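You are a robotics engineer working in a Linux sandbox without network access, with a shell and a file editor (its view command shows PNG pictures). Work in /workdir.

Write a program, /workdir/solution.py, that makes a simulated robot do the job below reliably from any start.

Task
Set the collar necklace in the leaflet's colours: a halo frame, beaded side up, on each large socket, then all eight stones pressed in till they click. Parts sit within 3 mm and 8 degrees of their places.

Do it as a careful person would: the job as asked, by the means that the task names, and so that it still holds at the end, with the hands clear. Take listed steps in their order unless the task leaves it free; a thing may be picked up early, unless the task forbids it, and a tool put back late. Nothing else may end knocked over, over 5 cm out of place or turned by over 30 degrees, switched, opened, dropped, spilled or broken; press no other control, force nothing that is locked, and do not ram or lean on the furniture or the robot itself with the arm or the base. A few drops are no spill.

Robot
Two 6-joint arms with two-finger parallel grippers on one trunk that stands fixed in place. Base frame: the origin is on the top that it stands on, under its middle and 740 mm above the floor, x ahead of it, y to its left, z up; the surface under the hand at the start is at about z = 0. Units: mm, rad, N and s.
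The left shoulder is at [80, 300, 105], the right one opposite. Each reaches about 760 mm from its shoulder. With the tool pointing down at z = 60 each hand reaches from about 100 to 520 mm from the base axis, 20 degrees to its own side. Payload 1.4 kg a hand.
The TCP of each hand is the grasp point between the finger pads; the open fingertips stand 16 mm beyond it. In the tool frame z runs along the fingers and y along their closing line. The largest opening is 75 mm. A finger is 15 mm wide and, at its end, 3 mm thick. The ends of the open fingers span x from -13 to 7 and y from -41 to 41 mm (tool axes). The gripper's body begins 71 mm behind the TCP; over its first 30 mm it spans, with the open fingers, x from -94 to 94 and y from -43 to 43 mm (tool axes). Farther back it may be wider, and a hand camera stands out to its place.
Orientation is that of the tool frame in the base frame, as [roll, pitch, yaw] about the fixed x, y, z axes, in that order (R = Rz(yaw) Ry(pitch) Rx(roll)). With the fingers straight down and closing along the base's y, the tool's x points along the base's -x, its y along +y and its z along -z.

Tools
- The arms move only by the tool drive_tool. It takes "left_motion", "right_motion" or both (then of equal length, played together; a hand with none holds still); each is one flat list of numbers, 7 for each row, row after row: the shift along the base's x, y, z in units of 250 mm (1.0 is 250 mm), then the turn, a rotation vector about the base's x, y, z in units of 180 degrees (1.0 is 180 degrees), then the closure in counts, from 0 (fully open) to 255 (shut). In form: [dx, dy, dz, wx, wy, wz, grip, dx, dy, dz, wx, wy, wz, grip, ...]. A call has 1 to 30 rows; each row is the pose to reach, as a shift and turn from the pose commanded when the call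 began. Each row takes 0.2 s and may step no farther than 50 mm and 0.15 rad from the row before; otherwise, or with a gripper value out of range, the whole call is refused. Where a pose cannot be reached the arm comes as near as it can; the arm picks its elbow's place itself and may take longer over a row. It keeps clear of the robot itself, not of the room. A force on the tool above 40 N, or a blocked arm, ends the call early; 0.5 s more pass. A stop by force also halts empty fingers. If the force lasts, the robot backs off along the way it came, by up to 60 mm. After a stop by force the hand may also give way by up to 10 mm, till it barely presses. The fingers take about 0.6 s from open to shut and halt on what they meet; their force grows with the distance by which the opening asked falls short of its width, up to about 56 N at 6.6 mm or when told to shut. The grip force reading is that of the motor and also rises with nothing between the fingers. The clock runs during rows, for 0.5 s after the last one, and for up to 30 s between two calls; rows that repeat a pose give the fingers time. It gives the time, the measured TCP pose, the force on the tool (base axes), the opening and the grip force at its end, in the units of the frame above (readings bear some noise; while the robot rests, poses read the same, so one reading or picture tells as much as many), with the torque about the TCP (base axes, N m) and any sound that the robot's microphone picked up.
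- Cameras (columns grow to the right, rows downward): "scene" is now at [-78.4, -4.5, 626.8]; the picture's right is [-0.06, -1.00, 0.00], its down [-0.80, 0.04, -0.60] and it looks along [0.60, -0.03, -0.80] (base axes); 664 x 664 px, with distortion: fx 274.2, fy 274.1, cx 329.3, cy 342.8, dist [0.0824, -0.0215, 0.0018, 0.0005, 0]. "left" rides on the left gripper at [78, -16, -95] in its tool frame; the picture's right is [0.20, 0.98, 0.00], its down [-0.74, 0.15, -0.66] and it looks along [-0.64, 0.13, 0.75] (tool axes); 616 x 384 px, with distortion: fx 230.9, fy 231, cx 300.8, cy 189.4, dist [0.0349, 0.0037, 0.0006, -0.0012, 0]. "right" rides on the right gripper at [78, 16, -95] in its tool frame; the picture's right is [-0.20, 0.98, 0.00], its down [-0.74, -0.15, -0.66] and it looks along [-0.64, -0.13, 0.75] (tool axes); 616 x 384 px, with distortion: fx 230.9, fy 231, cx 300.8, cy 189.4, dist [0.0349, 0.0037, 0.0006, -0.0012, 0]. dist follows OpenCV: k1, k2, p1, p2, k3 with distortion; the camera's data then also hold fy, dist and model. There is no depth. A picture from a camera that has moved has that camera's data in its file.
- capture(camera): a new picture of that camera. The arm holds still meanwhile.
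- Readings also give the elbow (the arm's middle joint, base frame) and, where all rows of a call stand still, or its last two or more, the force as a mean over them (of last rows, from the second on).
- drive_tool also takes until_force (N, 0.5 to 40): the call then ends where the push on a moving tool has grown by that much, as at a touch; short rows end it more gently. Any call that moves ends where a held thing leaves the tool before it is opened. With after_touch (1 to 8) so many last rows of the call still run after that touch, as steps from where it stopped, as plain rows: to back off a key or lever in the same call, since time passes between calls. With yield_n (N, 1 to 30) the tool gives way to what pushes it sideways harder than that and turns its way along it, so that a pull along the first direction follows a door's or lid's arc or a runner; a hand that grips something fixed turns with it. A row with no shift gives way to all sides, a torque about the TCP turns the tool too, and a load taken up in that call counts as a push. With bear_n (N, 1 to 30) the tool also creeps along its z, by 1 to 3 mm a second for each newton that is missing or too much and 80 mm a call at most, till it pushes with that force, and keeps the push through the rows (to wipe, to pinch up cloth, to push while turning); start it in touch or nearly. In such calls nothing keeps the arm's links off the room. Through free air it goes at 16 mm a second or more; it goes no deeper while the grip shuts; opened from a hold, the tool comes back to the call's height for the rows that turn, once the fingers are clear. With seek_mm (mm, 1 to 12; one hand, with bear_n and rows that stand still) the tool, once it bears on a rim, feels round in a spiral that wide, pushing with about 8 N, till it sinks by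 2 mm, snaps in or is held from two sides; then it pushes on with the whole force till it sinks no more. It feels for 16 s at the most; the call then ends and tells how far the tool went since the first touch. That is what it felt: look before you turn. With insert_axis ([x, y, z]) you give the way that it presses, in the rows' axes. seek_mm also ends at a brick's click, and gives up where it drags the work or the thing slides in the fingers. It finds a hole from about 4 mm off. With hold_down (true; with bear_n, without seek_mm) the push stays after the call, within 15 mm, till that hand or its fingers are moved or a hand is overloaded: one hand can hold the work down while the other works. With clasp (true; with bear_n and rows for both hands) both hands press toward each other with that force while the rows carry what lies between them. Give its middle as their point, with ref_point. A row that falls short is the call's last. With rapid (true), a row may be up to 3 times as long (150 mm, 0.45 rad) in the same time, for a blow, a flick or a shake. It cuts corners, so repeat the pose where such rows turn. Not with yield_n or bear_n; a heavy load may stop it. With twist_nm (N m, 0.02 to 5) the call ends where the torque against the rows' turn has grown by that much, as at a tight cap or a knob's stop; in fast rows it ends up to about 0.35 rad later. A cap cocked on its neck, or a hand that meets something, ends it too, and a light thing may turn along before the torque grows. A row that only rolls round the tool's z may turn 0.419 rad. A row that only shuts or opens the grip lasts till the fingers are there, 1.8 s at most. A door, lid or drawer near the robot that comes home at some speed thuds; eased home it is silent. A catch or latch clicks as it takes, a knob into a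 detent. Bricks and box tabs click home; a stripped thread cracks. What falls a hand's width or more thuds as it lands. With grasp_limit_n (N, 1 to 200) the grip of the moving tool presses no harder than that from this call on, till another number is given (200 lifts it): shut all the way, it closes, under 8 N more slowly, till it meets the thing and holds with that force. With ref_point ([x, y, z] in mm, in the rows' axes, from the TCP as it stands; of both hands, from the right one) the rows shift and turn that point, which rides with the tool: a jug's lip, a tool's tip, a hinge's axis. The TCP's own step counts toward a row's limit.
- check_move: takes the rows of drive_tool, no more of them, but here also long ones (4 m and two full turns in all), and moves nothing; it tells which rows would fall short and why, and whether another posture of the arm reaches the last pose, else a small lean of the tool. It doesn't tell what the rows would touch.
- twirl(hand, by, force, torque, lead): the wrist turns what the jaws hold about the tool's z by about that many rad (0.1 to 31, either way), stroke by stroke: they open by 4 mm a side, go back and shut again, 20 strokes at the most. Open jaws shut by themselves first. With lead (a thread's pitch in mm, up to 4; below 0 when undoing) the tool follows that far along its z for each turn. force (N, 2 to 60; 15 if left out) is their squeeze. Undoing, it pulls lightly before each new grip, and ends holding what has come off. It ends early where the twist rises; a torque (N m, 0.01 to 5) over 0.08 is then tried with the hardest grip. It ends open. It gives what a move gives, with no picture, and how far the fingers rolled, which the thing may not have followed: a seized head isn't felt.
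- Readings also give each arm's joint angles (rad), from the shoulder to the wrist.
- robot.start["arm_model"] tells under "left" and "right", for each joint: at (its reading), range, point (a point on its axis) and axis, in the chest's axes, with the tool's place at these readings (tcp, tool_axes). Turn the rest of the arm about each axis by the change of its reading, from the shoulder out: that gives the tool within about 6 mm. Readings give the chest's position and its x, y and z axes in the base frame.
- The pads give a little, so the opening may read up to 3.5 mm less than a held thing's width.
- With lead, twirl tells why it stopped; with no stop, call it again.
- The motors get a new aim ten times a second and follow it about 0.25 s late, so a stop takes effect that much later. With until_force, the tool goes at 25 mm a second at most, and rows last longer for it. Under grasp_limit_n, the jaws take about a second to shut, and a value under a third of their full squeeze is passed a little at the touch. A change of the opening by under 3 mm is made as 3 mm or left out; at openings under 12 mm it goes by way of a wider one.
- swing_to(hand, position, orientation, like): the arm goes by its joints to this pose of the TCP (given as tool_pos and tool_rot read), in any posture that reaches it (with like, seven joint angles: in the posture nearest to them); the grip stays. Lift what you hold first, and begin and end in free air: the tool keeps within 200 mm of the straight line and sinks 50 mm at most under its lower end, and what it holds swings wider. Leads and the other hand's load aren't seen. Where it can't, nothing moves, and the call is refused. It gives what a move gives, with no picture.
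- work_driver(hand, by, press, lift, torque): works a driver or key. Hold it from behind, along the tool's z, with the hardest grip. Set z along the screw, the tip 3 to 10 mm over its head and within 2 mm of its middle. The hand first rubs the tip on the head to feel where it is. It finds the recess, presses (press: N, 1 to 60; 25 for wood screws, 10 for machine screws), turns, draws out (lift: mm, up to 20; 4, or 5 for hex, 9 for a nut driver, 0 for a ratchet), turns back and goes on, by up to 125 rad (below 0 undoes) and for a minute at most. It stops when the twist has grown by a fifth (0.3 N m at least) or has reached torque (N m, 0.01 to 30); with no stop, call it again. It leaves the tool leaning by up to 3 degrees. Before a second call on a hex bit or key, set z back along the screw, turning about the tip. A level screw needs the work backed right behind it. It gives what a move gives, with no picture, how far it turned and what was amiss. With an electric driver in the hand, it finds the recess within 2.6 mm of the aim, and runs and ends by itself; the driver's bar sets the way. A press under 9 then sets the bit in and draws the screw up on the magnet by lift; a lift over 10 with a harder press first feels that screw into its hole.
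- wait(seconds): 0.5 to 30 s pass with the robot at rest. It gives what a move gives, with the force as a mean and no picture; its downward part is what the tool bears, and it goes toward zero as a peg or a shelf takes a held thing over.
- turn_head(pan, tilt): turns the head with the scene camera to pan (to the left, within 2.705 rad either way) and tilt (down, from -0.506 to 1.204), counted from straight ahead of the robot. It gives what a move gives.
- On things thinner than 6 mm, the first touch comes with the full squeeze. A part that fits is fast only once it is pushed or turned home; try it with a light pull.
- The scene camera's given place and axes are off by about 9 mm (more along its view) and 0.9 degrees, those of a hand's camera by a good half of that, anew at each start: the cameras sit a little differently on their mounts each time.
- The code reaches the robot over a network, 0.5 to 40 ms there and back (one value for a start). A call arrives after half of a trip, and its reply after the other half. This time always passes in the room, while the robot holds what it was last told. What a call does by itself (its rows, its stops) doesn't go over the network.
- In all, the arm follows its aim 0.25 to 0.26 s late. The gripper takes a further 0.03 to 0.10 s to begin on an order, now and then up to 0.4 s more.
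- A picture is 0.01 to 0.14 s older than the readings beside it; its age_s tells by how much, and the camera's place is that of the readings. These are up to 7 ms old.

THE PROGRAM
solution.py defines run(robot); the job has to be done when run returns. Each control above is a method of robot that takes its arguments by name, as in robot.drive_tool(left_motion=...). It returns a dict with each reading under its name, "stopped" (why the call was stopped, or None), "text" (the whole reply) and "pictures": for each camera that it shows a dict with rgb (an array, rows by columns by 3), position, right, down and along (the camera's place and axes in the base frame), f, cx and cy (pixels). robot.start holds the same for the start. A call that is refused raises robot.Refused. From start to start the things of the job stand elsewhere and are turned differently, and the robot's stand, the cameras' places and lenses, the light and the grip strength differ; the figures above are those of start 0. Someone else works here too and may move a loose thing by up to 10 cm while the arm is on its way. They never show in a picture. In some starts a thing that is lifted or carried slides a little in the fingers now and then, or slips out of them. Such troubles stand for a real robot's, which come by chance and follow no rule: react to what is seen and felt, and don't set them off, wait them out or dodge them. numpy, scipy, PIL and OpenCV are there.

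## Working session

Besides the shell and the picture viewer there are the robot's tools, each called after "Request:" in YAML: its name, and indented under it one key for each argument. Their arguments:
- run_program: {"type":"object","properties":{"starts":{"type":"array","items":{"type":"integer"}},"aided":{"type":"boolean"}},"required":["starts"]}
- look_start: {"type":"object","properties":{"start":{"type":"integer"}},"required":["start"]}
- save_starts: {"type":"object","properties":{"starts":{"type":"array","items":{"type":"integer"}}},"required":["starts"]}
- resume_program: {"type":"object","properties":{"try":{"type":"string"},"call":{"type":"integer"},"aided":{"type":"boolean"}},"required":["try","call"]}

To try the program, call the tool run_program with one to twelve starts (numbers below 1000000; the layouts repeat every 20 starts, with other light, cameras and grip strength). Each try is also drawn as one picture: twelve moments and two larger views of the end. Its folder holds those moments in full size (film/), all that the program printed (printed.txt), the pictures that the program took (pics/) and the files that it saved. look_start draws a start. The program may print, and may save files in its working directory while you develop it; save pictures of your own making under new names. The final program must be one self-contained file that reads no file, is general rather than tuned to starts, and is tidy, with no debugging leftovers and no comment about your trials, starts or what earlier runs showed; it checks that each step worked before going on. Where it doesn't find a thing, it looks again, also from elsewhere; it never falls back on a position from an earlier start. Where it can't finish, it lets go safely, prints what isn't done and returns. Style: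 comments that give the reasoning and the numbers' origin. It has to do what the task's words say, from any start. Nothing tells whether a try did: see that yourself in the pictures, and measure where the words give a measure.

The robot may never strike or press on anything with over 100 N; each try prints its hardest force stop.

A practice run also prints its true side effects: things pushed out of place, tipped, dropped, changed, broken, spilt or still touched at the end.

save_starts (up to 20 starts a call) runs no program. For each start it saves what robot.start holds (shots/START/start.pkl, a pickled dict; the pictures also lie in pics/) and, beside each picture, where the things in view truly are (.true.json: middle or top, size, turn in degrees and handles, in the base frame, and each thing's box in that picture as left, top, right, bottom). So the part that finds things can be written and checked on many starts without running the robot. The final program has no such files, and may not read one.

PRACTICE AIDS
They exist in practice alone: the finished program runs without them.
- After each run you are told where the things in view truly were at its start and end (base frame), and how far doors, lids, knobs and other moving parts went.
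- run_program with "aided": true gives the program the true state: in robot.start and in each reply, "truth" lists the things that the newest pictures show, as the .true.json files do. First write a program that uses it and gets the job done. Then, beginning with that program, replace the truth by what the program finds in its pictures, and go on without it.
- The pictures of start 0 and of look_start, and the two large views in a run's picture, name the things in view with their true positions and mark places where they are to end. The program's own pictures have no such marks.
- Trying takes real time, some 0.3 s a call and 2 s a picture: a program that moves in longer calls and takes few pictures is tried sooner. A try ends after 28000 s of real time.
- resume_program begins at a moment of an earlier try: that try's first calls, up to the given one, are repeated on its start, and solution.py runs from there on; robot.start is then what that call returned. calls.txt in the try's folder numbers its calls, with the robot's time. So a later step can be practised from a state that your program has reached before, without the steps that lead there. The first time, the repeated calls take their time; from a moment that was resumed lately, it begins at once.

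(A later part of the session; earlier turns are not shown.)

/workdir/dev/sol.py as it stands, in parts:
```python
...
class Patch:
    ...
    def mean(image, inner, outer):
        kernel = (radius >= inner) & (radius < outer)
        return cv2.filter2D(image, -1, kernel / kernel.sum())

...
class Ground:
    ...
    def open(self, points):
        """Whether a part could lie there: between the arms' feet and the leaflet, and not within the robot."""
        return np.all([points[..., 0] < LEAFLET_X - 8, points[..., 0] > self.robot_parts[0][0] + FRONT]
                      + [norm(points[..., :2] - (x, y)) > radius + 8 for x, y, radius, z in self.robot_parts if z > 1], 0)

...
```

Request:
run_program:
  starts: [280,281,282,283,284,285,286,287,290,291]
  aided: true

```text
start 280: the program ran to its end; ended at 1153 s after 873 calls; force stops 0; side effects: none; picture: runs/036_start280/film.png
truly, at the start (base frame, mm): gold halo frame middle [337.0, 33.0, 17.0], turned -90.0 degrees; black halo frame middle [337.0, 89.0, 17.0], turned -90.0 degrees; gold halo frame middle [337.0, -293.0, 17.0], turned -90.0 degrees; black halo frame middle [337.0, -237.0, 17.0], turned -90.0 degrees; gold halo frame middle [281.0, 89.0, 17.0], turned -90.0 degrees; teal snap stone middle [409.0, -133.0, 16.0], turned -156.0 degrees; pink snap stone middle [391.0, -40.0, 15.0], turned 39.0 degrees; purple snap stone middle [384.0, -179.0, 15.0], turned 153.0 degrees; pink snap stone middle [190.0, -72.0, 15.0], turned 140.0 degrees; teal snap stone middle [229.0, -8.0, 15.0], turned 28.0 degrees; white mini snap middle [260.0, 146.0, 18.0], turned 140.0 degrees; red mini snap middle [203.0, -115.0, 14.0], turned 99.0 degrees; white mini snap middle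 [395.0, 11.0, 14.0], turned 92.0 degrees; necklace project board middle [317.0, -102.0, 9.0], turned -90.0 degrees; collar necklace middle [313.0, -102.0, 11.0], turned -90.0 degrees; necklace leaflet middle [587.0, -102.0, 133.0], turned -90.0 degrees
truly, at the end (base frame, mm): gold halo frame middle [263.0, -103.0, 12.0], turned -3.0 degrees; black halo frame middle [272.0, -66.0, 12.0], turned -24.0 degrees; gold halo frame middle [297.0, -171.0, 12.0], turned -85.0 degrees; black halo frame middle [273.0, -141.0, 12.0], turned -89.0 degrees; gold halo frame middle [298.0, -36.0, 12.0], turned -90.0 degrees; teal snap stone middle [298.0, -170.0, 17.0], turned 166.0 degrees; pink snap stone middle [272.0, -66.0, 17.0], turned 133.0 degrees; purple snap stone middle [263.0, -103.0, 17.0], turned 152.0 degrees; pink snap stone middle [272.0, -141.0, 17.0], turned 146.0 degrees; teal snap stone middle [297.0, -36.0, 17.0], turned 38.0 degrees; white mini snap middle [234.0, -65.0, 16.0], turned 115.0 degrees; red mini snap middle [228.0, -103.0, 16.0], turned 70.0 degrees; white mini snap middle [235.0, -142.0, 16.0], turned -160.0 degrees; collar necklace middle [312.0, -103.0, 11.0], turned -90.0 degrees; necklace project board middle [317.0, -102.0, 9.0], turned -90.0 degrees; necklace leaflet middle [587.0, -102.0, 133.0], turned -90.0 degrees
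Setback: the pink large stone isn't where it was.
All five frames are laid and all eight stones have clicked.
calls 873 real s 1072 cpu 179

start 281: the program ran to its end; ended at 1297 s after 927 calls; force stops 0; side effects: none; picture: runs/036_start281/film.png
truly, at the start (base frame, mm): gold halo frame middle [387.0, 83.0, 17.0], turned -90.0 degrees; black halo frame middle [387.0, 139.0, 17.0], turned -90.0 degrees; gold halo frame middle [387.0, -243.0, 17.0], turned -90.0 degrees; black halo frame middle [387.0, -187.0, 17.0], turned -90.0 degrees; gold halo frame middle [331.0, 139.0, 17.0], turned -90.0 degrees; teal snap stone middle [341.0, -258.0, 15.0], turned -102.0 degrees; pink snap stone middle [490.0, 120.0, 15.0], turned -14.0 degrees; purple snap stone middle [389.0, -128.0, 15.0], turned 19.0 degrees; pink snap stone middle [311.0, -39.0, 16.0], turned -102.0 degrees; teal snap stone middle [265.0, -58.0, 15.0], turned 146.0 degrees; white mini snap middle [246.0, -94.0, 14.0], turned -162.0 degrees; red mini snap middle [261.0, -176.0, 14.0], turned 161.0 degrees; white mini snap middle [478.0, -145.0, 14.0], turned -103.0 degrees; necklace project board middle [367.0, -52.0, 9.0], turned -90.0 degrees; collar necklace middle [363.0, -52.0, 11.0], turned -90.0 degrees; necklace leaflet middle [637.0, -52.0, 133.0], turned -90.0 degrees
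truly, at the end (base frame, mm): gold halo frame middle [312.0, -51.0, 12.0], turned -7.0 degrees; black halo frame middle [322.0, -13.0, 12.0], turned -92.0 degrees; gold halo frame middle [347.0, -118.0, 12.0], turned -69.0 degrees; black halo frame middle [321.0, -88.0, 12.0], turned -47.0 degrees; gold halo frame middle [347.0, 16.0, 12.0], turned -90.0 degrees; teal snap stone middle [347.0, -118.0, 17.0], turned -137.0 degrees; pink snap stone middle [322.0, -13.0, 17.0], turned 41.0 degrees; purple snap stone middle [313.0, -50.0, 17.0], turned -32.0 degrees; pink snap stone middle [322.0, -88.0, 17.0], turned -163.0 degrees; teal snap stone middle [347.0, 17.0, 17.0], turned 60.0 degrees; white mini snap middle [284.0, -12.0, 16.0], turned 162.0 degrees; red mini snap middle [278.0, -50.0, 16.0], turned -129.0 degrees; white mini snap middle [284.0, -89.0, 16.0], turned 138.0 degrees; collar necklace middle [362.0, -51.0, 11.0], turned -90.0 degrees; necklace project board middle [367.0, -52.0, 9.0], turned -90.0 degrees
Setback: the left hand has no room at socket 3.
Setback: there is no room to set the gold frame down.
Setback: there is no room to set the gold frame down.
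Setback: the left hand has no room at socket 3.
Setback: there is no room to set the gold frame down.
Setback: there is no room to set the gold frame down.
All five frames are laid and all eight stones have clicked.
calls 927 real s 1135 cpu 179

start 282: the program ran to its end; ended at 1320 s after 1203 calls; force stops 0; side effects: none; picture: runs/036_start282/film.png
truly, at the start (base frame, mm): gold halo frame middle [287.0, 133.0, 17.0], turned -90.0 degrees; black halo frame middle [287.0, 189.0, 17.0], turned -90.0 degrees; gold halo frame middle [287.0, -193.0, 17.0], turned -90.0 degrees; black halo frame middle [287.0, -137.0, 17.0], turned -90.0 degrees; gold halo frame middle [231.0, 189.0, 17.0], turned -90.0 degrees; teal snap stone middle [391.0, -93.0, 15.0], turned -39.0 degrees; pink snap stone middle [328.0, -92.0, 15.0], turned -178.0 degrees; purple snap stone middle [289.0, -72.0, 15.0], turned 30.0 degrees; pink snap stone middle [182.0, 11.0, 16.0], turned -69.0 degrees; teal snap stone middle [195.0, -169.0, 15.0], turned -51.0 degrees; white mini snap middle [126.0, -114.0, 18.0], turned 113.0 degrees; red mini snap middle [218.0, -30.0, 16.0], turned 88.0 degrees; necklace leaflet middle [537.0, -2.0, 133.0], turned -90.0 degrees; necklace project board middle [267.0, -2.0, 9.0], turned -90.0 degrees; collar necklace middle [263.0, -2.0, 11.0], turned -90.0 degrees
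truly, at the end (base frame, mm): gold halo frame middle [215.0, -1.0, 12.0], turned -66.0 degrees; black halo frame middle [224.0, 37.0, 12.0], turned -121.0 degrees; gold halo frame middle [248.0, -69.0, 12.0], turned -44.0 degrees; black halo frame middle [224.0, -38.0, 12.0], turned -87.0 degrees; gold halo frame middle [249.0, 66.0, 12.0], turned -117.0 degrees; teal snap stone middle [249.0, 66.0, 17.0], turned -125.0 degrees; pink snap stone middle [224.0, -39.0, 17.0], turned 167.0 degrees; purple snap stone middle [215.0, -1.0, 17.0], turned 45.0 degrees; pink snap stone middle [224.0, 37.0, 17.0], turned 19.0 degrees; teal snap stone middle [249.0, -68.0, 17.0], turned -55.0 degrees; white mini snap middle [186.0, -39.0, 16.0], turned 102.0 degrees; red mini snap middle [180.0, -1.0, 16.0], turned 23.0 degrees; white mini snap middle [186.0, 37.0, 16.0], turned 13.0 degrees; collar necklace middle [263.0, -1.0, 11.0], turned -90.0 degrees; necklace project board middle [267.0, -2.0, 9.0], turned -90.0 degrees; necklace leaflet middle [537.0, -2.0, 133.0], turned -90.0 degrees
Setback: the pink large stone isn't where it was.
Setback: the left hand ends 18 mm short of its goal; it was held back.
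Setback: the left hand ends 18 mm short of its goal; it was held back.
All five frames are laid and all eight stones have clicked.
calls 1203 real s 1140 cpu 183

start 283: the program ran to its end; ended at 1496 s after 1208 calls; force stops 0; side effects: none; picture: runs/036_start283/film.png
truly, at the start (base frame, mm): gold halo frame middle [287.0, 33.0, 17.0], turned -90.0 degrees; black halo frame middle [287.0, 89.0, 17.0], turned -90.0 degrees; gold halo frame middle [287.0, -293.0, 17.0], turned -90.0 degrees; black halo frame middle [287.0, -237.0, 17.0], turned -90.0 degrees; gold halo frame middle [231.0, 89.0, 17.0], turned -90.0 degrees; teal snap stone middle [400.0, -59.0, 15.0], turned -174.0 degrees; pink snap stone middle [401.0, -200.0, 15.0], turned 58.0 degrees; purple snap stone middle [265.0, -57.0, 15.0], turned 34.0 degrees; pink snap stone middle [155.0, -215.0, 15.0], turned -61.0 degrees; teal snap stone middle [222.0, 129.0, 15.0], turned -106.0 degrees; white mini snap middle [156.0, -136.0, 14.0], turned 113.0 degrees; red mini snap middle [205.0, -317.0, 14.0], turned 45.0 degrees; necklace leaflet middle [537.0, -102.0, 133.0], turned -90.0 degrees; necklace project board middle [267.0, -102.0, 9.0], turned -90.0 degrees; collar necklace middle [263.0, -102.0, 11.0], turned -90.0 degrees
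truly, at the end (base frame, mm): gold halo frame middle [212.0, -99.0, 12.0], turned -95.0 degrees; black halo frame middle [221.0, -62.0, 12.0], turned -99.0 degrees; gold halo frame middle [244.0, -168.0, 12.0], turned -47.0 degrees; black halo frame middle [221.0, -138.0, 12.0], turned -66.0 degrees; gold halo frame middle [247.0, -34.0, 12.0], turned -93.0 degrees; teal snap stone middle [245.0, -168.0, 17.0], turned 115.0 degrees; pink snap stone middle [221.0, -62.0, 17.0], turned -38.0 degrees; purple snap stone middle [212.0, -100.0, 17.0], turned 23.0 degrees; pink snap stone middle [220.0, -138.0, 17.0], turned -30.0 degrees; teal snap stone middle [247.0, -33.0, 17.0], turned -112.0 degrees; white mini snap middle [183.0, -138.0, 16.0], turned 114.0 degrees; red mini snap middle [177.0, -100.0, 16.0], turned 25.0 degrees; white mini snap middle [184.0, -61.0, 16.0], turned 68.0 degrees; collar necklace middle [260.0, -101.0, 11.0], turned -91.0 degrees; necklace project board middle [267.0, -102.0, 9.0], turned -90.0 degrees; necklace leaflet middle [537.0, -102.0, 133.0], turned -90.0 degrees
Setback: the teal large stone isn't where it was.
All five frames are laid and all eight stones have clicked.
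calls 1208 real s 1269 cpu 237

start 284: the program ran to its end; ended at 1458 s after 1108 calls; force stops 0; side effects: none; picture: runs/036_start284/film.png
truly, at the start (base frame, mm): gold halo frame middle [337.0, 33.0, 17.0], turned -90.0 degrees; black halo frame middle [337.0, 89.0, 17.0], turned -90.0 degrees; gold halo frame middle [337.0, -293.0, 17.0], turned -90.0 degrees; black halo frame middle [337.0, -237.0, 17.0], turned -90.0 degrees; gold halo frame middle [281.0, 89.0, 17.0], turned -90.0 degrees; teal snap stone middle [339.0, -172.0, 15.0], turned -166.0 degrees; pink snap stone middle [322.0, -32.0, 15.0], turned 76.0 degrees; purple snap stone middle [415.0, -295.0, 15.0], turned -45.0 degrees; pink snap stone middle [219.0, -132.0, 15.0], turned -125.0 degrees; teal snap stone middle [179.0, 154.0, 9.0], turned 71.0 degrees; white mini snap middle [212.0, -67.0, 14.0], turned -103.0 degrees; red mini snap middle [203.0, -210.0, 14.0], turned -33.0 degrees; white mini snap middle [428.0, 1.0, 14.0], turned -26.0 degrees; necklace project board middle [317.0, -102.0, 9.0], turned -90.0 degrees; collar necklace middle [313.0, -102.0, 11.0], turned -90.0 degrees; necklace leaflet middle [587.0, -102.0, 133.0], turned -90.0 degrees
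truly, at the end (base frame, mm): gold halo frame middle [264.0, -101.0, 12.0], turned -94.0 degrees; black halo frame middle [273.0, -64.0, 12.0], turned -22.0 degrees; gold halo frame middle [300.0, -168.0, 12.0], turned -130.0 degrees; black halo frame middle [274.0, -139.0, 12.0], turned -81.0 degrees; gold halo frame middle [298.0, -34.0, 12.0], turned -99.0 degrees; teal snap stone middle [299.0, -168.0, 17.0], turned -102.0 degrees; pink snap stone middle [273.0, -64.0, 17.0], turned 133.0 degrees; purple snap stone middle [264.0, -102.0, 17.0], turned -113.0 degrees; pink snap stone middle [274.0, -139.0, 17.0], turned -142.0 degrees; teal snap stone middle [298.0, -34.0, 17.0], turned 153.0 degrees; white mini snap middle [236.0, -140.0, 16.0], turned -112.0 degrees; red mini snap middle [229.0, -102.0, 16.0], turned 27.0 degrees; white mini snap middle [235.0, -64.0, 16.0], turned 66.0 degrees; collar necklace middle [313.0, -101.0, 11.0], turned -89.0 degrees; necklace project board middle [317.0, -102.0, 9.0], turned -90.0 degrees; necklace leaflet middle [587.0, -102.0, 133.0], turned -90.0 degrees
Setback: the left hand ends 27 mm short of its goal; it was held back.
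Setback: the left hand ends 27 mm short of its goal; it was held back.
Setback: the pink large stone isn't where it was.
Setback: the right hand stays 1.6 mm off its aim.
All five frames are laid and all eight stones have clicked.
calls 1108 real s 1215 cpu 204

start 285: the program ran to its end; ended at 1661 s after 1220 calls; force stops 0; side effects: none; picture: runs/036_start285/film.png
truly, at the start (base frame, mm): gold halo frame middle [387.0, 83.0, 17.0], turned -90.0 degrees; black halo frame middle [387.0, 139.0, 17.0], turned -90.0 degrees; gold halo frame middle [387.0, -243.0, 17.0], turned -90.0 degrees; black halo frame middle [387.0, -187.0, 17.0], turned -90.0 degrees; gold halo frame middle [331.0, 139.0, 17.0], turned -90.0 degrees; teal snap stone middle [454.0, 4.0, 15.0], turned 50.0 degrees; pink snap stone middle [475.0, -115.0, 15.0], turned 14.0 degrees; purple snap stone middle [474.0, -220.0, 15.0], turned -58.0 degrees; pink snap stone middle [279.0, -291.0, 15.0], turned 162.0 degrees; teal snap stone middle [300.0, -176.0, 15.0], turned 82.0 degrees; white mini snap middle [304.0, 227.0, 6.0], turned 170.0 degrees; red mini snap middle [126.0, -154.0, 6.0], turned 172.0 degrees; white mini snap middle [467.0, -260.0, 14.0], turned -12.0 degrees; necklace project board middle [367.0, -52.0, 9.0], turned -90.0 degrees; collar necklace middle [363.0, -52.0, 11.0], turned -90.0 degrees; necklace leaflet middle [637.0, -52.0, 133.0], turned -90.0 degrees
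truly, at the end (base frame, mm): gold halo frame middle [315.0, -55.0, 12.0], turned -76.0 degrees; black halo frame middle [325.0, -18.0, 12.0], turned -97.0 degrees; gold halo frame middle [349.0, -122.0, 12.0], turned 162.0 degrees; black halo frame middle [324.0, -92.0, 12.0], turned -17.0 degrees; gold halo frame middle [350.0, 12.0, 12.0], turned -108.0 degrees; teal snap stone middle [350.0, 12.0, 17.0], turned -71.0 degrees; pink snap stone middle [325.0, -17.0, 17.0], turned -18.0 degrees; purple snap stone middle [315.0, -55.0, 17.0], turned -172.0 degrees; pink snap stone middle [324.0, -93.0, 17.0], turned 172.0 degrees; teal snap stone middle [349.0, -122.0, 17.0], turned 147.0 degrees; white mini snap middle [287.0, -16.0, 16.0], turned 155.0 degrees; red mini snap middle [280.0, -55.0, 16.0], turned -172.0 degrees; white mini snap middle [286.0, -93.0, 16.0], turned -70.0 degrees; collar necklace middle [364.0, -55.0, 11.0], turned -90.0 degrees; necklace project board middle [367.0, -52.0, 9.0], turned -90.0 degrees
Setback: the left hand has no room at socket 1.
Setback: there is no room to set the gold frame down.
Setback: there is no room to set the gold frame down.
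Setback: the left hand has no room at socket 2.
Setback: there is no room to set the black frame down.
Setback: there is no room to set the black frame down.
Setback: the right hand has no room at socket 4.
Setback: there is no room to set the black frame down.
Setback: there is no room to set the black frame down.
Setback: the right hand has no room at socket 5.
Setback: there is no room to set the gold frame down.
Setback: there is no room to set the gold frame down.
Setback: the black frame doesn't find socket 2.
Setback: there is no room to set the black frame down.
Setback: there is no room to set the black frame down.
All five frames are laid and all eight stones have clicked.
calls 1220 real s 1383 cpu 274

start 286: the program ran to its end; ended at 1123 s after 844 calls; force stops 0; side effects: none; picture: runs/036_start286/film.png
truly, at the start (base frame, mm): gold halo frame middle [387.0, 133.0, 17.0], turned -90.0 degrees; black halo frame middle [387.0, 189.0, 17.0], turned -90.0 degrees; gold halo frame middle [387.0, -193.0, 17.0], turned -90.0 degrees; black halo frame middle [387.0, -137.0, 17.0], turned -90.0 degrees; gold halo frame middle [331.0, 189.0, 17.0], turned -90.0 degrees; teal snap stone middle [477.0, 86.0, 15.0], turned -89.0 degrees; pink snap stone middle [349.0, -26.0, 15.0], turned -104.0 degrees; purple snap stone middle [441.0, -148.0, 15.0], turned 18.0 degrees; pink snap stone middle [248.0, -199.0, 15.0], turned -156.0 degrees; teal snap stone middle [227.0, 125.0, 19.0], turned 165.0 degrees; white mini snap middle [312.0, 286.0, 6.0], turned 4.0 degrees; red mini snap middle [151.0, -140.0, 6.0], turned 165.0 degrees; white mini snap middle [440.0, 52.0, 14.0], turned -29.0 degrees; necklace project board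 middle [367.0, -2.0, 9.0], turned -90.0 degrees; collar necklace middle [363.0, -2.0, 11.0], turned -90.0 degrees; necklace leaflet middle [637.0, -2.0, 133.0], turned -90.0 degrees
truly, at the end (base frame, mm): gold halo frame middle [311.0, -3.0, 12.0], turned -86.0 degrees; black halo frame middle [321.0, 35.0, 12.0], turned -89.0 degrees; gold halo frame middle [345.0, -70.0, 12.0], turned -90.0 degrees; black halo frame middle [321.0, -41.0, 12.0], turned -53.0 degrees; gold halo frame middle [346.0, 64.0, 12.0], turned -87.0 degrees; teal snap stone middle [346.0, -70.0, 17.0], turned -39.0 degrees; pink snap stone middle [321.0, 35.0, 17.0], turned -103.0 degrees; purple snap stone middle [312.0, -3.0, 17.0], turned 55.0 degrees; pink snap stone middle [321.0, -41.0, 17.0], turned -131.0 degrees; teal snap stone middle [346.0, 64.0, 17.0], turned 145.0 degrees; white mini snap middle [283.0, 36.0, 16.0], turned 10.0 degrees; red mini snap middle [277.0, -3.0, 16.0], turned -176.0 degrees; white mini snap middle [283.0, -41.0, 16.0], turned 45.0 degrees; collar necklace middle [360.0, -3.0, 11.0], turned -90.0 degrees; necklace project board middle [367.0, -2.0, 9.0], turned -90.0 degrees
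Setback: the right hand has no room at socket 4.
All five frames are laid and all eight stones have clicked.
calls 844 real s 1000 cpu 161

start 287: the program ran to its end; ended at 1121 s after 869 calls; force stops 0; side effects: none; picture: runs/036_start287/film.png
truly, at the start (base frame, mm): gold halo frame middle [337.0, 133.0, 17.0], turned -90.0 degrees; black halo frame middle [337.0, 189.0, 17.0], turned -90.0 degrees; gold halo frame middle [337.0, -193.0, 17.0], turned -90.0 degrees; black halo frame middle [337.0, -137.0, 17.0], turned -90.0 degrees; gold halo frame middle [281.0, 189.0, 17.0], turned -90.0 degrees; teal snap stone middle [444.0, 22.0, 15.0], turned 51.0 degrees; pink snap stone middle [431.0, 117.0, 15.0], turned 57.0 degrees; purple snap stone middle [348.0, -65.0, 17.0], turned 49.0 degrees; pink snap stone middle [249.0, -68.0, 15.0], turned 131.0 degrees; teal snap stone middle [187.0, -17.0, 15.0], turned 64.0 degrees; white mini snap middle [189.0, 195.0, 14.0], turned 14.0 degrees; red mini snap middle [175.0, -68.0, 18.0], turned -178.0 degrees; white mini snap middle [415.0, -205.0, 14.0], turned -136.0 degrees; necklace project board middle [317.0, -2.0, 9.0], turned -90.0 degrees; collar necklace middle [313.0, -2.0, 11.0], turned -90.0 degrees; necklace leaflet middle [587.0, -2.0, 133.0], turned -90.0 degrees
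truly, at the end (base frame, mm): gold halo frame middle [268.0, -2.0, 12.0], turned -90.0 degrees; black halo frame middle [276.0, 35.0, 12.0], turned -29.0 degrees; gold halo frame middle [301.0, -69.0, 12.0], turned -67.0 degrees; black halo frame middle [276.0, -40.0, 12.0], turned -91.0 degrees; gold halo frame middle [301.0, 65.0, 12.0], turned -95.0 degrees; teal snap stone middle [301.0, 65.0, 17.0], turned 97.0 degrees; pink snap stone middle [276.0, 36.0, 17.0], turned 102.0 degrees; purple snap stone middle [267.0, -2.0, 17.0], turned 55.0 degrees; pink snap stone middle [276.0, -40.0, 17.0], turned 131.0 degrees; teal snap stone middle [301.0, -69.0, 17.0], turned 156.0 degrees; white mini snap middle [239.0, 36.0, 16.0], turned 36.0 degrees; red mini snap middle [232.0, -2.0, 16.0], turned -157.0 degrees; white mini snap middle [239.0, -40.0, 16.0], turned 174.0 degrees; collar necklace middle [316.0, -2.0, 11.0], turned -90.0 degrees; necklace project board middle [317.0, -2.0, 9.0], turned -90.0 degrees
Setback: the teal large stone isn't where it was.
All five frames are laid and all eight stones have clicked.
calls 869 real s 1031 cpu 167

start 290: the program ran to its end; ended at 1715 s after 1300 calls; force stops 0; side effects: none; picture: runs/036_start290/film.png
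truly, at the start (base frame, mm): gold halo frame middle [337.0, 33.0, 17.0], turned -90.0 degrees; black halo frame middle [337.0, 89.0, 17.0], turned -90.0 degrees; gold halo frame middle [337.0, -293.0, 17.0], turned -90.0 degrees; black halo frame middle [337.0, -237.0, 17.0], turned -90.0 degrees; gold halo frame middle [281.0, 89.0, 17.0], turned -90.0 degrees; teal snap stone middle [444.0, -59.0, 15.0], turned 40.0 degrees; pink snap stone middle [325.0, -102.0, 15.0], turned -31.0 degrees; purple snap stone middle [400.0, -58.0, 15.0], turned 57.0 degrees; pink snap stone middle [174.0, -109.0, 19.0], turned 69.0 degrees; teal snap stone middle [257.0, -31.0, 15.0], turned -136.0 degrees; white mini snap middle [182.0, 135.0, 13.0], turned -87.0 degrees; red mini snap middle [258.0, -319.0, 14.0], turned 78.0 degrees; white mini snap middle [289.0, -156.0, 14.0], turned -150.0 degrees; necklace project board middle [317.0, -102.0, 9.0], turned -90.0 degrees; collar necklace middle [313.0, -102.0, 11.0], turned -90.0 degrees; necklace leaflet middle [587.0, -102.0, 133.0], turned -90.0 degrees
truly, at the end (base frame, mm): gold halo frame middle [266.0, -100.0, 12.0], turned 0.0 degrees; black halo frame middle [275.0, -62.0, 12.0], turned -124.0 degrees; gold halo frame middle [299.0, -168.0, 12.0], turned -132.0 degrees; black halo frame middle [274.0, -137.0, 12.0], turned -86.0 degrees; gold halo frame middle [300.0, -33.0, 12.0], turned -104.0 degrees; teal snap stone middle [299.0, -167.0, 17.0], turned -51.0 degrees; pink snap stone middle [275.0, -62.0, 17.0], turned -27.0 degrees; purple snap stone middle [265.0, -99.0, 17.0], turned 77.0 degrees; pink snap stone middle [274.0, -137.0, 17.0], turned 63.0 degrees; teal snap stone middle [300.0,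 -33.0, 17.0], turned -62.0 degrees; white mini snap middle [237.0, -61.0, 16.0], turned -67.0 degrees; red mini snap middle [230.0, -99.0, 16.0], turned 68.0 degrees; white mini snap middle [236.0, -137.0, 16.0], turned -150.0 degrees; collar necklace middle [314.0, -100.0, 11.0], turned -91.0 degrees; necklace project board middle [317.0, -102.0, 9.0], turned -90.0 degrees; necklace leaflet middle [587.0, -102.0, 133.0], turned -90.0 degrees
Setback: the right hand stays 5.5 mm off its aim.
Setback: the gold frame isn't where it was.
Setback: the right hand stays 2.7 mm off its aim.
Setback: the white mini stone isn't between the fingers.
All five frames are laid and all eight stones have clicked.
calls 1300 real s 1404 cpu 261

start 291: the program ran to its end; ended at 1383 s after 1064 calls; force stops 0; side effects: none; picture: runs/036_start291/film.png
truly, at the start (base frame, mm): gold halo frame middle [387.0, 283.0, 17.0], turned -90.0 degrees; black halo frame middle [387.0, 339.0, 17.0], turned -90.0 degrees; gold halo frame middle [387.0, -43.0, 17.0], turned -90.0 degrees; black halo frame middle [387.0, 13.0, 17.0], turned -90.0 degrees; gold halo frame middle [331.0, 339.0, 17.0], turned -90.0 degrees; teal snap stone middle [493.0, 219.0, 15.0], turned -40.0 degrees; pink snap stone middle [375.0, 218.0, 15.0], turned -155.0 degrees; purple snap stone middle [478.0, 101.0, 15.0], turned 53.0 degrees; pink snap stone middle [282.0, -82.0, 15.0], turned 38.0 degrees; teal snap stone middle [131.0, 33.0, 7.0], turned 148.0 degrees; white mini snap middle [244.0, 136.0, 14.0], turned 132.0 degrees; red mini snap middle [195.0, -10.0, 6.0], turned -8.0 degrees; white mini snap middle [479.0, 154.0, 14.0], turned 54.0 degrees; necklace project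 board middle [367.0, 148.0, 9.0], turned -90.0 degrees; collar necklace middle [363.0, 148.0, 11.0], turned -90.0 degrees; necklace leaflet middle [637.0, 148.0, 133.0], turned -90.0 degrees
truly, at the end (base frame, mm): gold halo frame middle [313.0, 148.0, 12.0], turned -86.0 degrees; black halo frame middle [323.0, 186.0, 12.0], turned -20.0 degrees; gold halo frame middle [345.0, 80.0, 12.0], turned -134.0 degrees; black halo frame middle [321.0, 111.0, 12.0], turned -144.0 degrees; gold halo frame middle [350.0, 215.0, 12.0], turned -86.0 degrees; teal snap stone middle [349.0, 215.0, 17.0], turned -6.0 degrees; pink snap stone middle [323.0, 186.0, 17.0], turned -162.0 degrees; purple snap stone middle [313.0, 148.0, 17.0], turned 109.0 degrees; pink snap stone middle [321.0, 110.0, 17.0], turned -28.0 degrees; teal snap stone middle [346.0, 80.0, 17.0], turned -98.0 degrees; white mini snap middle [284.0, 111.0, 16.0], turned 147.0 degrees; red mini snap middle [278.0, 149.0, 16.0], turned 42.0 degrees; white mini snap middle [286.0, 187.0, 16.0], turned -12.0 degrees; collar necklace middle [362.0, 147.0, 11.0], turned -92.0 degrees; necklace project board middle [367.0, 148.0, 9.0], turned -90.0 degrees; necklace leaflet middle [637.0, 148.0, 133.0], turned -90.0 degrees
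Setback: the left hand has no room at socket 4.
Setback: there is no room to set the black frame down.
Setback: there is no room to set the black frame down.
Setback: the pink large stone doesn't find socket 4.
All five frames are laid and all eight stones have clicked.
calls 1064 real s 1158 cpu 185
```

```bash
cd /workdir; for s in 281 285 286 291; do echo "# $s"; grep -B12 "has no room" runs/036_start$s/notes.txt | grep -v "travel\|frame?" | cut -c1-170 | tail -22; done
```

```text
# 281
[248] sight [-0.22 -0.21 -0.  ] 0.33 0.45
[252] sight [-0.27 -0.1  -0.01] 0.34 0.45
[252] steer 15 [-0.18 -0.1   1.3 ]
[253] soft 29.20
[253] pinch [-0.08 -0.25 -1.22]
[255] gauge [ 2.6  -0.14 12.66] [ 1.49 -0.14  0.17] 0.31 w 28.30 free [-0.4   0.23 -0.11] [ 0.   -3.68 -0.  ] 0.38
[257] gauge [ 2.2   0.55 12.38] [-0.41  0.69 -0.28] 0.27 w 28.30 free [ 0.27 -0.76  0.14] [ 0.   -5.16 -0.  ] 0.32
[257] !!  the left hand has no room at socket 3
--
[339] sight [0.49 0.91 0.03] 0.40 0.39
[344] steer 5 [0.54 0.99 0.89]
[346] sight [-1.53 -0.76 -0.13] 0.37 0.39
[355] sight [ 0.07 -0.    0.01] 0.36 0.39
[361] sight [-0.13  0.07 -0.01] 0.32 0.39
[366] sight [-0.05 -0.02 -0.  ] 0.34 0.39
[370] sight [ 0.15 -0.05  0.01] 0.33 0.39
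[370] steer 20 [-0.58  0.23  1.02]
[371] soft 27.60
[371] pinch [ 0.58 -0.03 -1.02]
[373] gauge [ 1.13  0.1  12.59] [-0.64  0.1  -0.09] 0.23 w 26.90 free [-1.36 -0.   -0.26] [  0.   -13.36  -0.  ] 0.30
[375] gauge [-0.39 -0.01 12.5 ] [-1.52 -0.12 -0.08] 0.27 w 26.90 free [ 0.23  0.37 -0.02] [ 0.   -8.11 -0.  ] 0.38
[375] !!  the left hand has no room at socket 3
# 285
[286] sight [ 0.13 -0.45 -0.02] 0.31 0.36
[289] sight [0.13 0.   0.01] 0.35 0.36
[292] sight [-0.16 -0.06 -0.01] 0.37 0.36
[292] steer 14 [0.32 0.62 1.27]
[293] soft 29.50
[293] pinch [-0.71  0.21 -1.21]
[295] gauge [-0.19  0.52 12.65] [-0.68  0.52  0.16] 0.32 w 28.40 free [0.04 0.   0.01] [0.   0.29 0.  ] 0.32
[297] gauge [ 0.2   0.01 12.47] [ 0.39 -0.51 -0.18] 0.30 w 28.40 free [-0.05 -0.04 -0.01] [0.   1.16 0.  ] 0.31
[297] !!  the right hand has no room at socket 4
--
[376] == handle gold frame [  20.16 -191.17   17.5 ] 0.00 -> 4
[376] grip gold frame 0.67 ('right', 60, 0, 1.2, 2.0, 9)
[380] sight [-0.34 -0.43 -0.04] 0.42 0.39
[381] steer 1 [ 0.34 -0.56 -2.46]
[383] sight [ 0.07 -0.01  0.  ] 0.34 0.39
[386] sight [-0.2   0.07 -0.01] 0.30 0.39
[386] steer 2 [0.21 0.15 0.58]
[387] soft 28.40
[387] pinch [-0.33 -0.25 -1.01]
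[389] gauge [-0.37 -0.19 12.51] [-1.25 -0.19 -0.18] 0.29 w 27.70 free [0.92 0.01 0.16] [ 0.   -2.84  0.  ] 0.34
[391] gauge [ 0.68 -0.48 12.47] [ 1.05 -0.29 -0.04] 0.30 w 27.70 free [-0.1   0.14 -0.  ] [ 0.   -1.78  0.  ] 0.34
[391] !!  the right hand has no room at socket 5
# 286
[235] grip black frame 0.55 ('right', 55, 0, 1.2, 2.0, 9)
[241] sight [-0.34 -0.58 -0.06] 0.45 0.53
[242] steer 1 [-0.44 -0.01 -2.88]
[244] sight [-0.13 -0.   -0.01] 0.46 0.53
[252] sight [0.17 0.08 0.02] 0.36 0.53
[252] steer 7 [ 0.25 -0.32  0.53]
[253] soft 28.80
[253] pinch [-0.64 -0.76 -0.78]
[255] gauge [ 0.8  -0.22 12.81] [ 0.23 -0.22 -0.11] 0.44 w 28.20 free [ 0.05 -0.04  0.01] [0.   0.77 0.  ] 0.46
[257] gauge [ 1.05 -0.1  12.91] [0.25 0.12 0.09] 0.30 w 28.20 free [-0.67  0.38 -0.04] [0.   3.32 0.  ] 0.42
[257] !!  the right hand has no room at socket 4
# 291
[243] sight [ 0.36 -0.66 -0.04] 0.40 0.38
[245] steer 2 [ 0.8   1.05 -1.14]
[247] sight [-0.94 -0.01 -0.03] 0.42 0.38
[252] sight [ 0.45 -0.04  0.01] 0.35 0.38
[258] sight [-0.51  0.28  0.  ] 0.35 0.38
[262] sight [-0.07 -0.18 -0.02] 0.33 0.38
[262] steer 12 [-0.14  0.41  1.1 ]
[263] soft 29.20
[263] pinch [-0.14  0.42 -1.32]
[265] gauge [ 1.09  0.67 12.04] [ 0.04  0.67 -0.34] 0.27 w 28.40 free [-0.61  0.18 -0.12] [0.   5.86 0.  ] 0.38
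[267] gauge [ 1.69  0.03 12.43] [ 0.6  -0.63  0.39] 0.31 w 28.40 free [-0.84 -0.14 -0.11] [0.   4.14 0.  ] 0.34
[267] !!  the left hand has no room at socket 4
```

```bash
cd /workdir && python3 - <<'EOF'
import glob,re,numpy as np
F=[];S=[]
for run in sorted(glob.glob('runs/036*')):
    kind=None;n=0
    for l in open(run+'/notes.txt'):
        if '== handle' in l: kind='F' if 'frame' in l else 'S';n=0
        if '] pinch' in l:
            v=np.array(re.findall(r'pinch \[(.*?)\]',l)[0].split(),float);n+=1
            (F if kind=='F' else S).append([*v,n])
for X in (F,S):
    X=np.array(X);print(len(X),X.mean(0).round(2),X.std(0).round(2),np.bincount(X[:,3].astype(int)))
    print(np.sort(X[:,2]).round(1))
EOF
```

```text
61 [ 0.01 -0.05 -0.08  1.02] [0.71 0.42 0.64 0.13] [ 0 60  1]
[-1.9 -1.4 -1.3 -1.2 -1.2 -1.  -1.  -0.9 -0.8 -0.8 -0.7 -0.6 -0.6 -0.6
 -0.6 -0.5 -0.4 -0.4 -0.4 -0.4 -0.2 -0.2 -0.2 -0.1 -0.1 -0.1 -0.1 -0.1
 -0.1 -0.1 -0.  -0.   0.   0.   0.   0.1  0.2  0.2  0.2  0.3  0.3  0.3
  0.3  0.3  0.4  0.4  0.4  0.4  0.4  0.5  0.5  0.6  0.6  0.6  0.6  0.7
  0.8  0.8  0.9  0.9  1.2]
119 [ 0.12 -0.04  0.    1.16] [0.72 0.49 0.74 0.43] [  0 103  13   3]
[-3.5 -1.4 -1.4 -1.4 -1.2 -1.2 -1.1 -1.1 -1.  -0.8 -0.8 -0.8 -0.7 -0.7
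 -0.7 -0.6 -0.6 -0.5 -0.5 -0.5 -0.5 -0.5 -0.5 -0.5 -0.4 -0.4 -0.4 -0.4
 -0.4 -0.4 -0.4 -0.3 -0.3 -0.3 -0.3 -0.3 -0.2 -0.2 -0.2 -0.2 -0.2 -0.2
 -0.2 -0.2 -0.2 -0.1 -0.1 -0.1 -0.1 -0.1 -0.1 -0.1 -0.1 -0.  -0.  -0.
  0.   0.   0.   0.1  0.1  0.1  0.1  0.1  0.1  0.1  0.1  0.1  0.1  0.1
  0.1  0.1  0.1  0.2  0.2  0.2  0.2  0.2  0.2  0.2  0.2  0.2  0.2  0.2
  0.3  0.3  0.3  0.3  0.3  0.3  0.3  0.3  0.3  0.3  0.4  0.4  0.4  0.5
  0.5  0.5  0.5  0.5  0.5  0.6  0.6  0.7  0.7  0.8  0.8  1.   1.1  1.1
  1.2  1.3  1.3  1.4  1.4  1.5  3.4]
```

```bash
cd /workdir && cat dev/calls.py; python3 dev/calls.py 036_start281 228 256
```

```text
# calls.py RUN a b : readings of calls a..b
import sys,glob,pickle,numpy as np
np.set_printoptions(precision=1,suppress=True,linewidth=200)
run=glob.glob(f'/workdir/runs/{sys.argv[1]}*')[0];st,L=pickle.load(open(run+'/log.pkl','rb'))
for i in range(int(sys.argv[2]),int(sys.argv[3])+1):
    n,k,r=L[i-1]
    if n!='drive_tool': print(i,n,k);continue
    s='left' if 'left_motion' in k else 'right';m=np.array(k[s+'_motion']).reshape(-1,7)
    print(i,s,len(m),m[-1,:3]*250,m[-1,3:6]*180,int(m[-1,6]),'pos',np.array(r[s+'_tool_pos']),'F',np.array(r[s+'_contact_force']),'q',np.degrees(r[s+'_joint angles'])[[0,1,3,4,5,6]],'w',r[s+'_grip_width'],r.get('heard') or '',(r['stopped'] or '')[:40])
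228 left 4 [ -2.1   0.7 -23.9] [ 1.7  1.1 -0.3] 122 pos [387.3  85.5  40.9] F [ 0.3 -0.9  0.8] q [ 34.6  39.4  70.9  71.   88.2 -19. ] w 39.3  
229 capture {'camera': 'left'}
230 left 2 [-1.6 -1.5 -2.6] [ 0.2  0.3 -0.3] 122 pos [386.3  84.8  38.4] F [-0.4  0.4  1. ] q [ 34.7  39.7  70.9  71.   88.2 -19. ] w 39.3  
231 capture {'camera': 'left'}
232 left 4 [-0.8 -4.5  5.3] [-1.9 -1.3 -0.5] 122 pos [385.8  82.8  33.9] F [ 4.8 -2.1  0.7] q [ 34.9  39.6  72.1  69.5  87.8 -19. ] w 39.3  
233 capture {'camera': 'left'}
234 left 2 [  0.7   3.4 -11.9] [0.9 1.3 0.5] 122 pos [386.3  82.8  31.2] F [ 0.6 -0.7  1.7] q [ 34.8  39.6  72.6  68.8  87.8 -19. ] w 39.3  
235 left 2 [ 0.9  0.3 -0.8] [-0.  -0.1  0.1] 122 pos [386.8  83.   31.1] F [0.4 0.6 1.2] q [ 34.7  39.7  72.6  68.8  87.8 -19. ] w 39.3  
236 left 2 [ 0.3  0.7 -0.7] [0.1 0.1 0.1] 122 pos [387.3  83.5  29.8] F [ 1.9 -1.4  0.9] q [ 34.7  39.9  72.6  68.7  87.9 -19. ] w 39.3  
237 left 3 [ 0.6 -1.7  5.5] [-0.2 -0.9 -0.3] 122 pos [386.8  83.   29.5] F [-0.6 -0.2  0. ] q [ 34.8  39.8  72.7  68.6  87.9 -19. ] w 39.3  
238 capture {'camera': 'left'}
239 left 2 [1.4 0.8 3.5] [-0.3 -0.4  0.2] 122 pos [387.1  83.5  29.8] F [ 2.6 -1.2 -0.2] q [ 34.7  39.8  72.7  68.6  87.9 -19. ] w 39.3  
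240 left 2 [0.5 1.1 0. ] [0.  0.  0.2] 122 pos [387.2  83.7  29.8] F [ 1.8 -0.7 -0.7] q [ 34.6  39.8  72.7  68.6  87.9 -19. ] w 39.3  
241 left 2 [0.6 0.9 0. ] [-0.  -0.   0.1] 122 pos [387.6  84.2  29.8] F [ 0.9 -1.1  0.9] q [ 34.5  39.8  72.7  68.6  87.9 -18.9] w 39.3  
242 left 2 [0.5 0.8 0. ] [-0.   0.   0.1] 122 pos [387.7  84.4  29.8] F [ 2.1 -1.4  1. ] q [ 34.5  39.8  72.7  68.6  87.9 -18.9] w 39.3  
243 left 2 [0.5 0.8 0. ] [ 0.  -0.   0.1] 122 pos [388.   84.9  29.7] F [-1.1  0.5 -1.3] q [ 34.4  39.8  72.7  68.7  87.9 -18.9] w 39.3  
244 left 3 [-2.7 -2.7 -3.6] [ 0.3  0.4 -0.4] 122 pos [387.5  84.5  29. ] F [ 1.2 -1.5  0.3] q [ 34.6  39.8  72.9  68.4  87.9 -18.9] w 39.3  
245 capture {'camera': 'left'}
246 left 2 [ 0.7 -0.3  3.9] [-0.3 -0.5  0. ] 122 pos [387.1  84.5  29.3] F [-0.2 -0.1 -1. ] q [ 34.6  39.8  72.9  68.5  87.9 -18.9] w 39.3  
247 left 3 [-1.6 -0.4 -4.4] [ 0.4  0.5 -0.2] 122 pos [386.8  83.8  27.7] F [ 0.9 -0.6  0.2] q [ 34.7  39.8  73.2  68.2  87.9 -18.9] w 39.3  
248 capture {'camera': 'left'}
249 left 2 [ 0.6 -0.4  4.6] [-0.4 -0.5 -0. ] 122 pos [385.9  84.4  28.2] F [ 0.9 -0.3 -2. ] q [ 34.7  39.8  73.2  68.4  87.9 -18.9] w 39.3  
250 left 2 [ 1.7 -1.2  1.5] [-0.4 -0.6  0. ] 122 pos [386.9  84.   29.1] F [ 2.6 -1.9 -1.2] q [ 34.6  39.5  73.2  68.2  87.9 -18.9] w 39.3  
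251 left 3 [-2.5  1.2 -6.1] [ 0.6  0.9 -0.1] 122 pos [386.6  83.5  29. ] F [1.  0.1 0.5] q [ 34.7  39.6  73.2  68.1  87.9 -18.9] w 39.3  
252 capture {'camera': 'left'}
253 left 8 [0. 0. 0.] [0. 0. 0.] 255 pos [386.7  83.8  29.1] F [ 0.6 -1.8  0.7] q [ 34.7  39.6  73.2  68.1  87.9 -18.9] w 29.2  
254 left 4 [0. 0. 0.] [0. 0. 0.] 255 pos [386.6  83.6  29.1] F [ 1.  -0.2  0.3] q [ 34.7  39.6  73.2  68.1  87.9 -18.9] w 28.3  
255 capture {'camera': 'left'}
256 left 7 [-0.3 -2.1 31.5] [-0.5 -0.7  0.1] 255 pos [385.5  83.7  53.2] F [ 1.2  0.4 -1.9] q [ 34.8  38.9  68.9  73.4  87.9 -18.8] w 28.3  
```

```bash
cd /workdir && for s in 282 284; do echo "# $s"; grep -B3 "held back\|off its aim" runs/036_start$s/notes.txt | grep -v "frame?" | cut -c1-170 | tail -14; done; echo "# 290";  grep -B9 "!!" runs/036_start290/notes.txt | grep -v "frame?" | cut -c1-170
```

```text
# 282
[891] soft 12.20
[891] pinch [-0.24  0.52 -0.7 ]
[893] gauge [-0.76 -0.06 12.35] [-1.72 -0.06 -0.1 ] 0.17 w 11.50 free [ 0.1   0.25 -0.01] [0.   3.67 0.  ] 0.18
[894] !!  the left hand ends 18 mm short of its goal; it was held back
[895] down [-70.  90.   8.] 0.82 0.05 0.05
[895] travel left [-69.38  89.05  20.2 ] depth -12.80 0
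[896] !!  the left hand ends 18 mm short of its goal; it was held back
# 284
[303] gauge [ 2.32 -0.09 14.33] [-0.01  0.74 -0.32] 0.18 w 28.30 free [-0.09  0.34 -0.07] [ 0.   -1.51 -0.  ] 0.23
[303] frame down 2 0 [ 0.23  0.31 -3.26]
[305] eased 29.00 7.00
[307] !!  the left hand ends 27 mm short of its goal; it was held back
[308] travel left [-26.09 181.2   55.  ] depth -20.45 0
[309] !!  the left hand ends 27 mm short of its goal; it was held back
--
[699] sight [ 0.1  -0.36  0.02] 0.45 0.54
[703] sight [-0.05  0.32 -0.01] 0.43 0.54
[708] sight [ 0.11 -0.16  0.01] 0.43 0.54
[708] !!  the right hand stays 1.6 mm off its aim
# 290
[389] sight [-0.49  0.36 -0.01] 0.38 0.55
[393] sight [ 0.07 -0.23 -0.01] 0.35 0.55
[393] steer 3 [-0.17  0.72 -0.38]
[394] soft 28.90
[394] pinch [-0.44  0.53  0.4 ]
[396] gauge [ 0.49  0.28 14.18] [-0.27  0.28  0.07] 0.34 w 28.10 free [0.09 0.01 0.02] [0.   1.05 0.  ] 0.36
[398] gauge [ 0.22  0.42 14.2 ] [-0.27  0.14  0.03] 0.30 w 28.10 free [ 0.06 -0.83 -0.08] [0.   2.58 0.  ] 0.37
[398] travel right [-18.17 -66.28  25.7 ] depth -20.48 0
[401] gauge [ 0.11  0.1  14.09] [-0.11 -0.32 -0.12] 0.33 w 28.10 free [ 0.2  -0.13  0.03] [0.   2.34 0.  ] 0.35
[405] !!  the right hand stays 5.5 mm off its aim
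--
[407] travel right [-91.91  76.91  15.58] depth -16.13 0
[410] gauge [-0.37 -0.33 13.9 ] [-0.48 -0.43 -0.18] 0.38 w 28.10 free [ 0.13 -0.03  0.01] [ 0.   -1.93  0.  ] 0.42
[412] steer 2 [0.75 0.52 0.06]
[414] touch [-0.76 -0.55  0.76]
[416] eased 28.90 6.70
[421] travel right [-80.95  73.07  38.  ] depth -26.13 0
[424] travel right [-86.59  86.68  38.  ] depth -24.33 0
[426] travel right [-101.19   84.76   38.  ] depth -23.80 0
[428] !!  the gold frame isn't where it was
--
[624] sight [-0.    0.09  0.  ] 0.42 0.49
[630] sight [ 0.01 -0.13 -0.  ] 0.42 0.49
[634] sight [0.13 0.17 0.02] 0.35 0.49
[638] sight [-0.14 -0.08 -0.01] 0.40 0.49
[642] sight [0.13 0.08 0.01] 0.38 0.49
[647] sight [-0.11 -0.04 -0.01] 0.45 0.49
[651] sight [-0.07 -0.15 -0.01] 0.42 0.49
[655] sight [0.15 0.14 0.02] 0.44 0.49
[658] sight [-0.04 -0.02 -0.  ] 0.47 0.49
[658] !!  the right hand stays 2.7 mm off its aim
--
[1103] travel right [-143.71 -161.04   35.64] depth -0.58 0
[1106] sight [ 1.44  1.51 -0.02] 0.48 0.25
[1108] steer 2 [ 0.8   0.63 -1.81]
[1110] sight [-0.22  0.15 -0.  ] 0.49 0.25
[1114] sight [ 0.08 -0.5   0.01] 0.45 0.25
[1117] sight [-0.05  0.19 -0.  ] 0.48 0.25
[1117] steer 5 [ 0.53 -0.64 -0.28]
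[1118] soft 0.00
[1118] pinch [-0.57 -0.64 -0.05]
[1119] !!  the white mini stone isn't between the fingers
```

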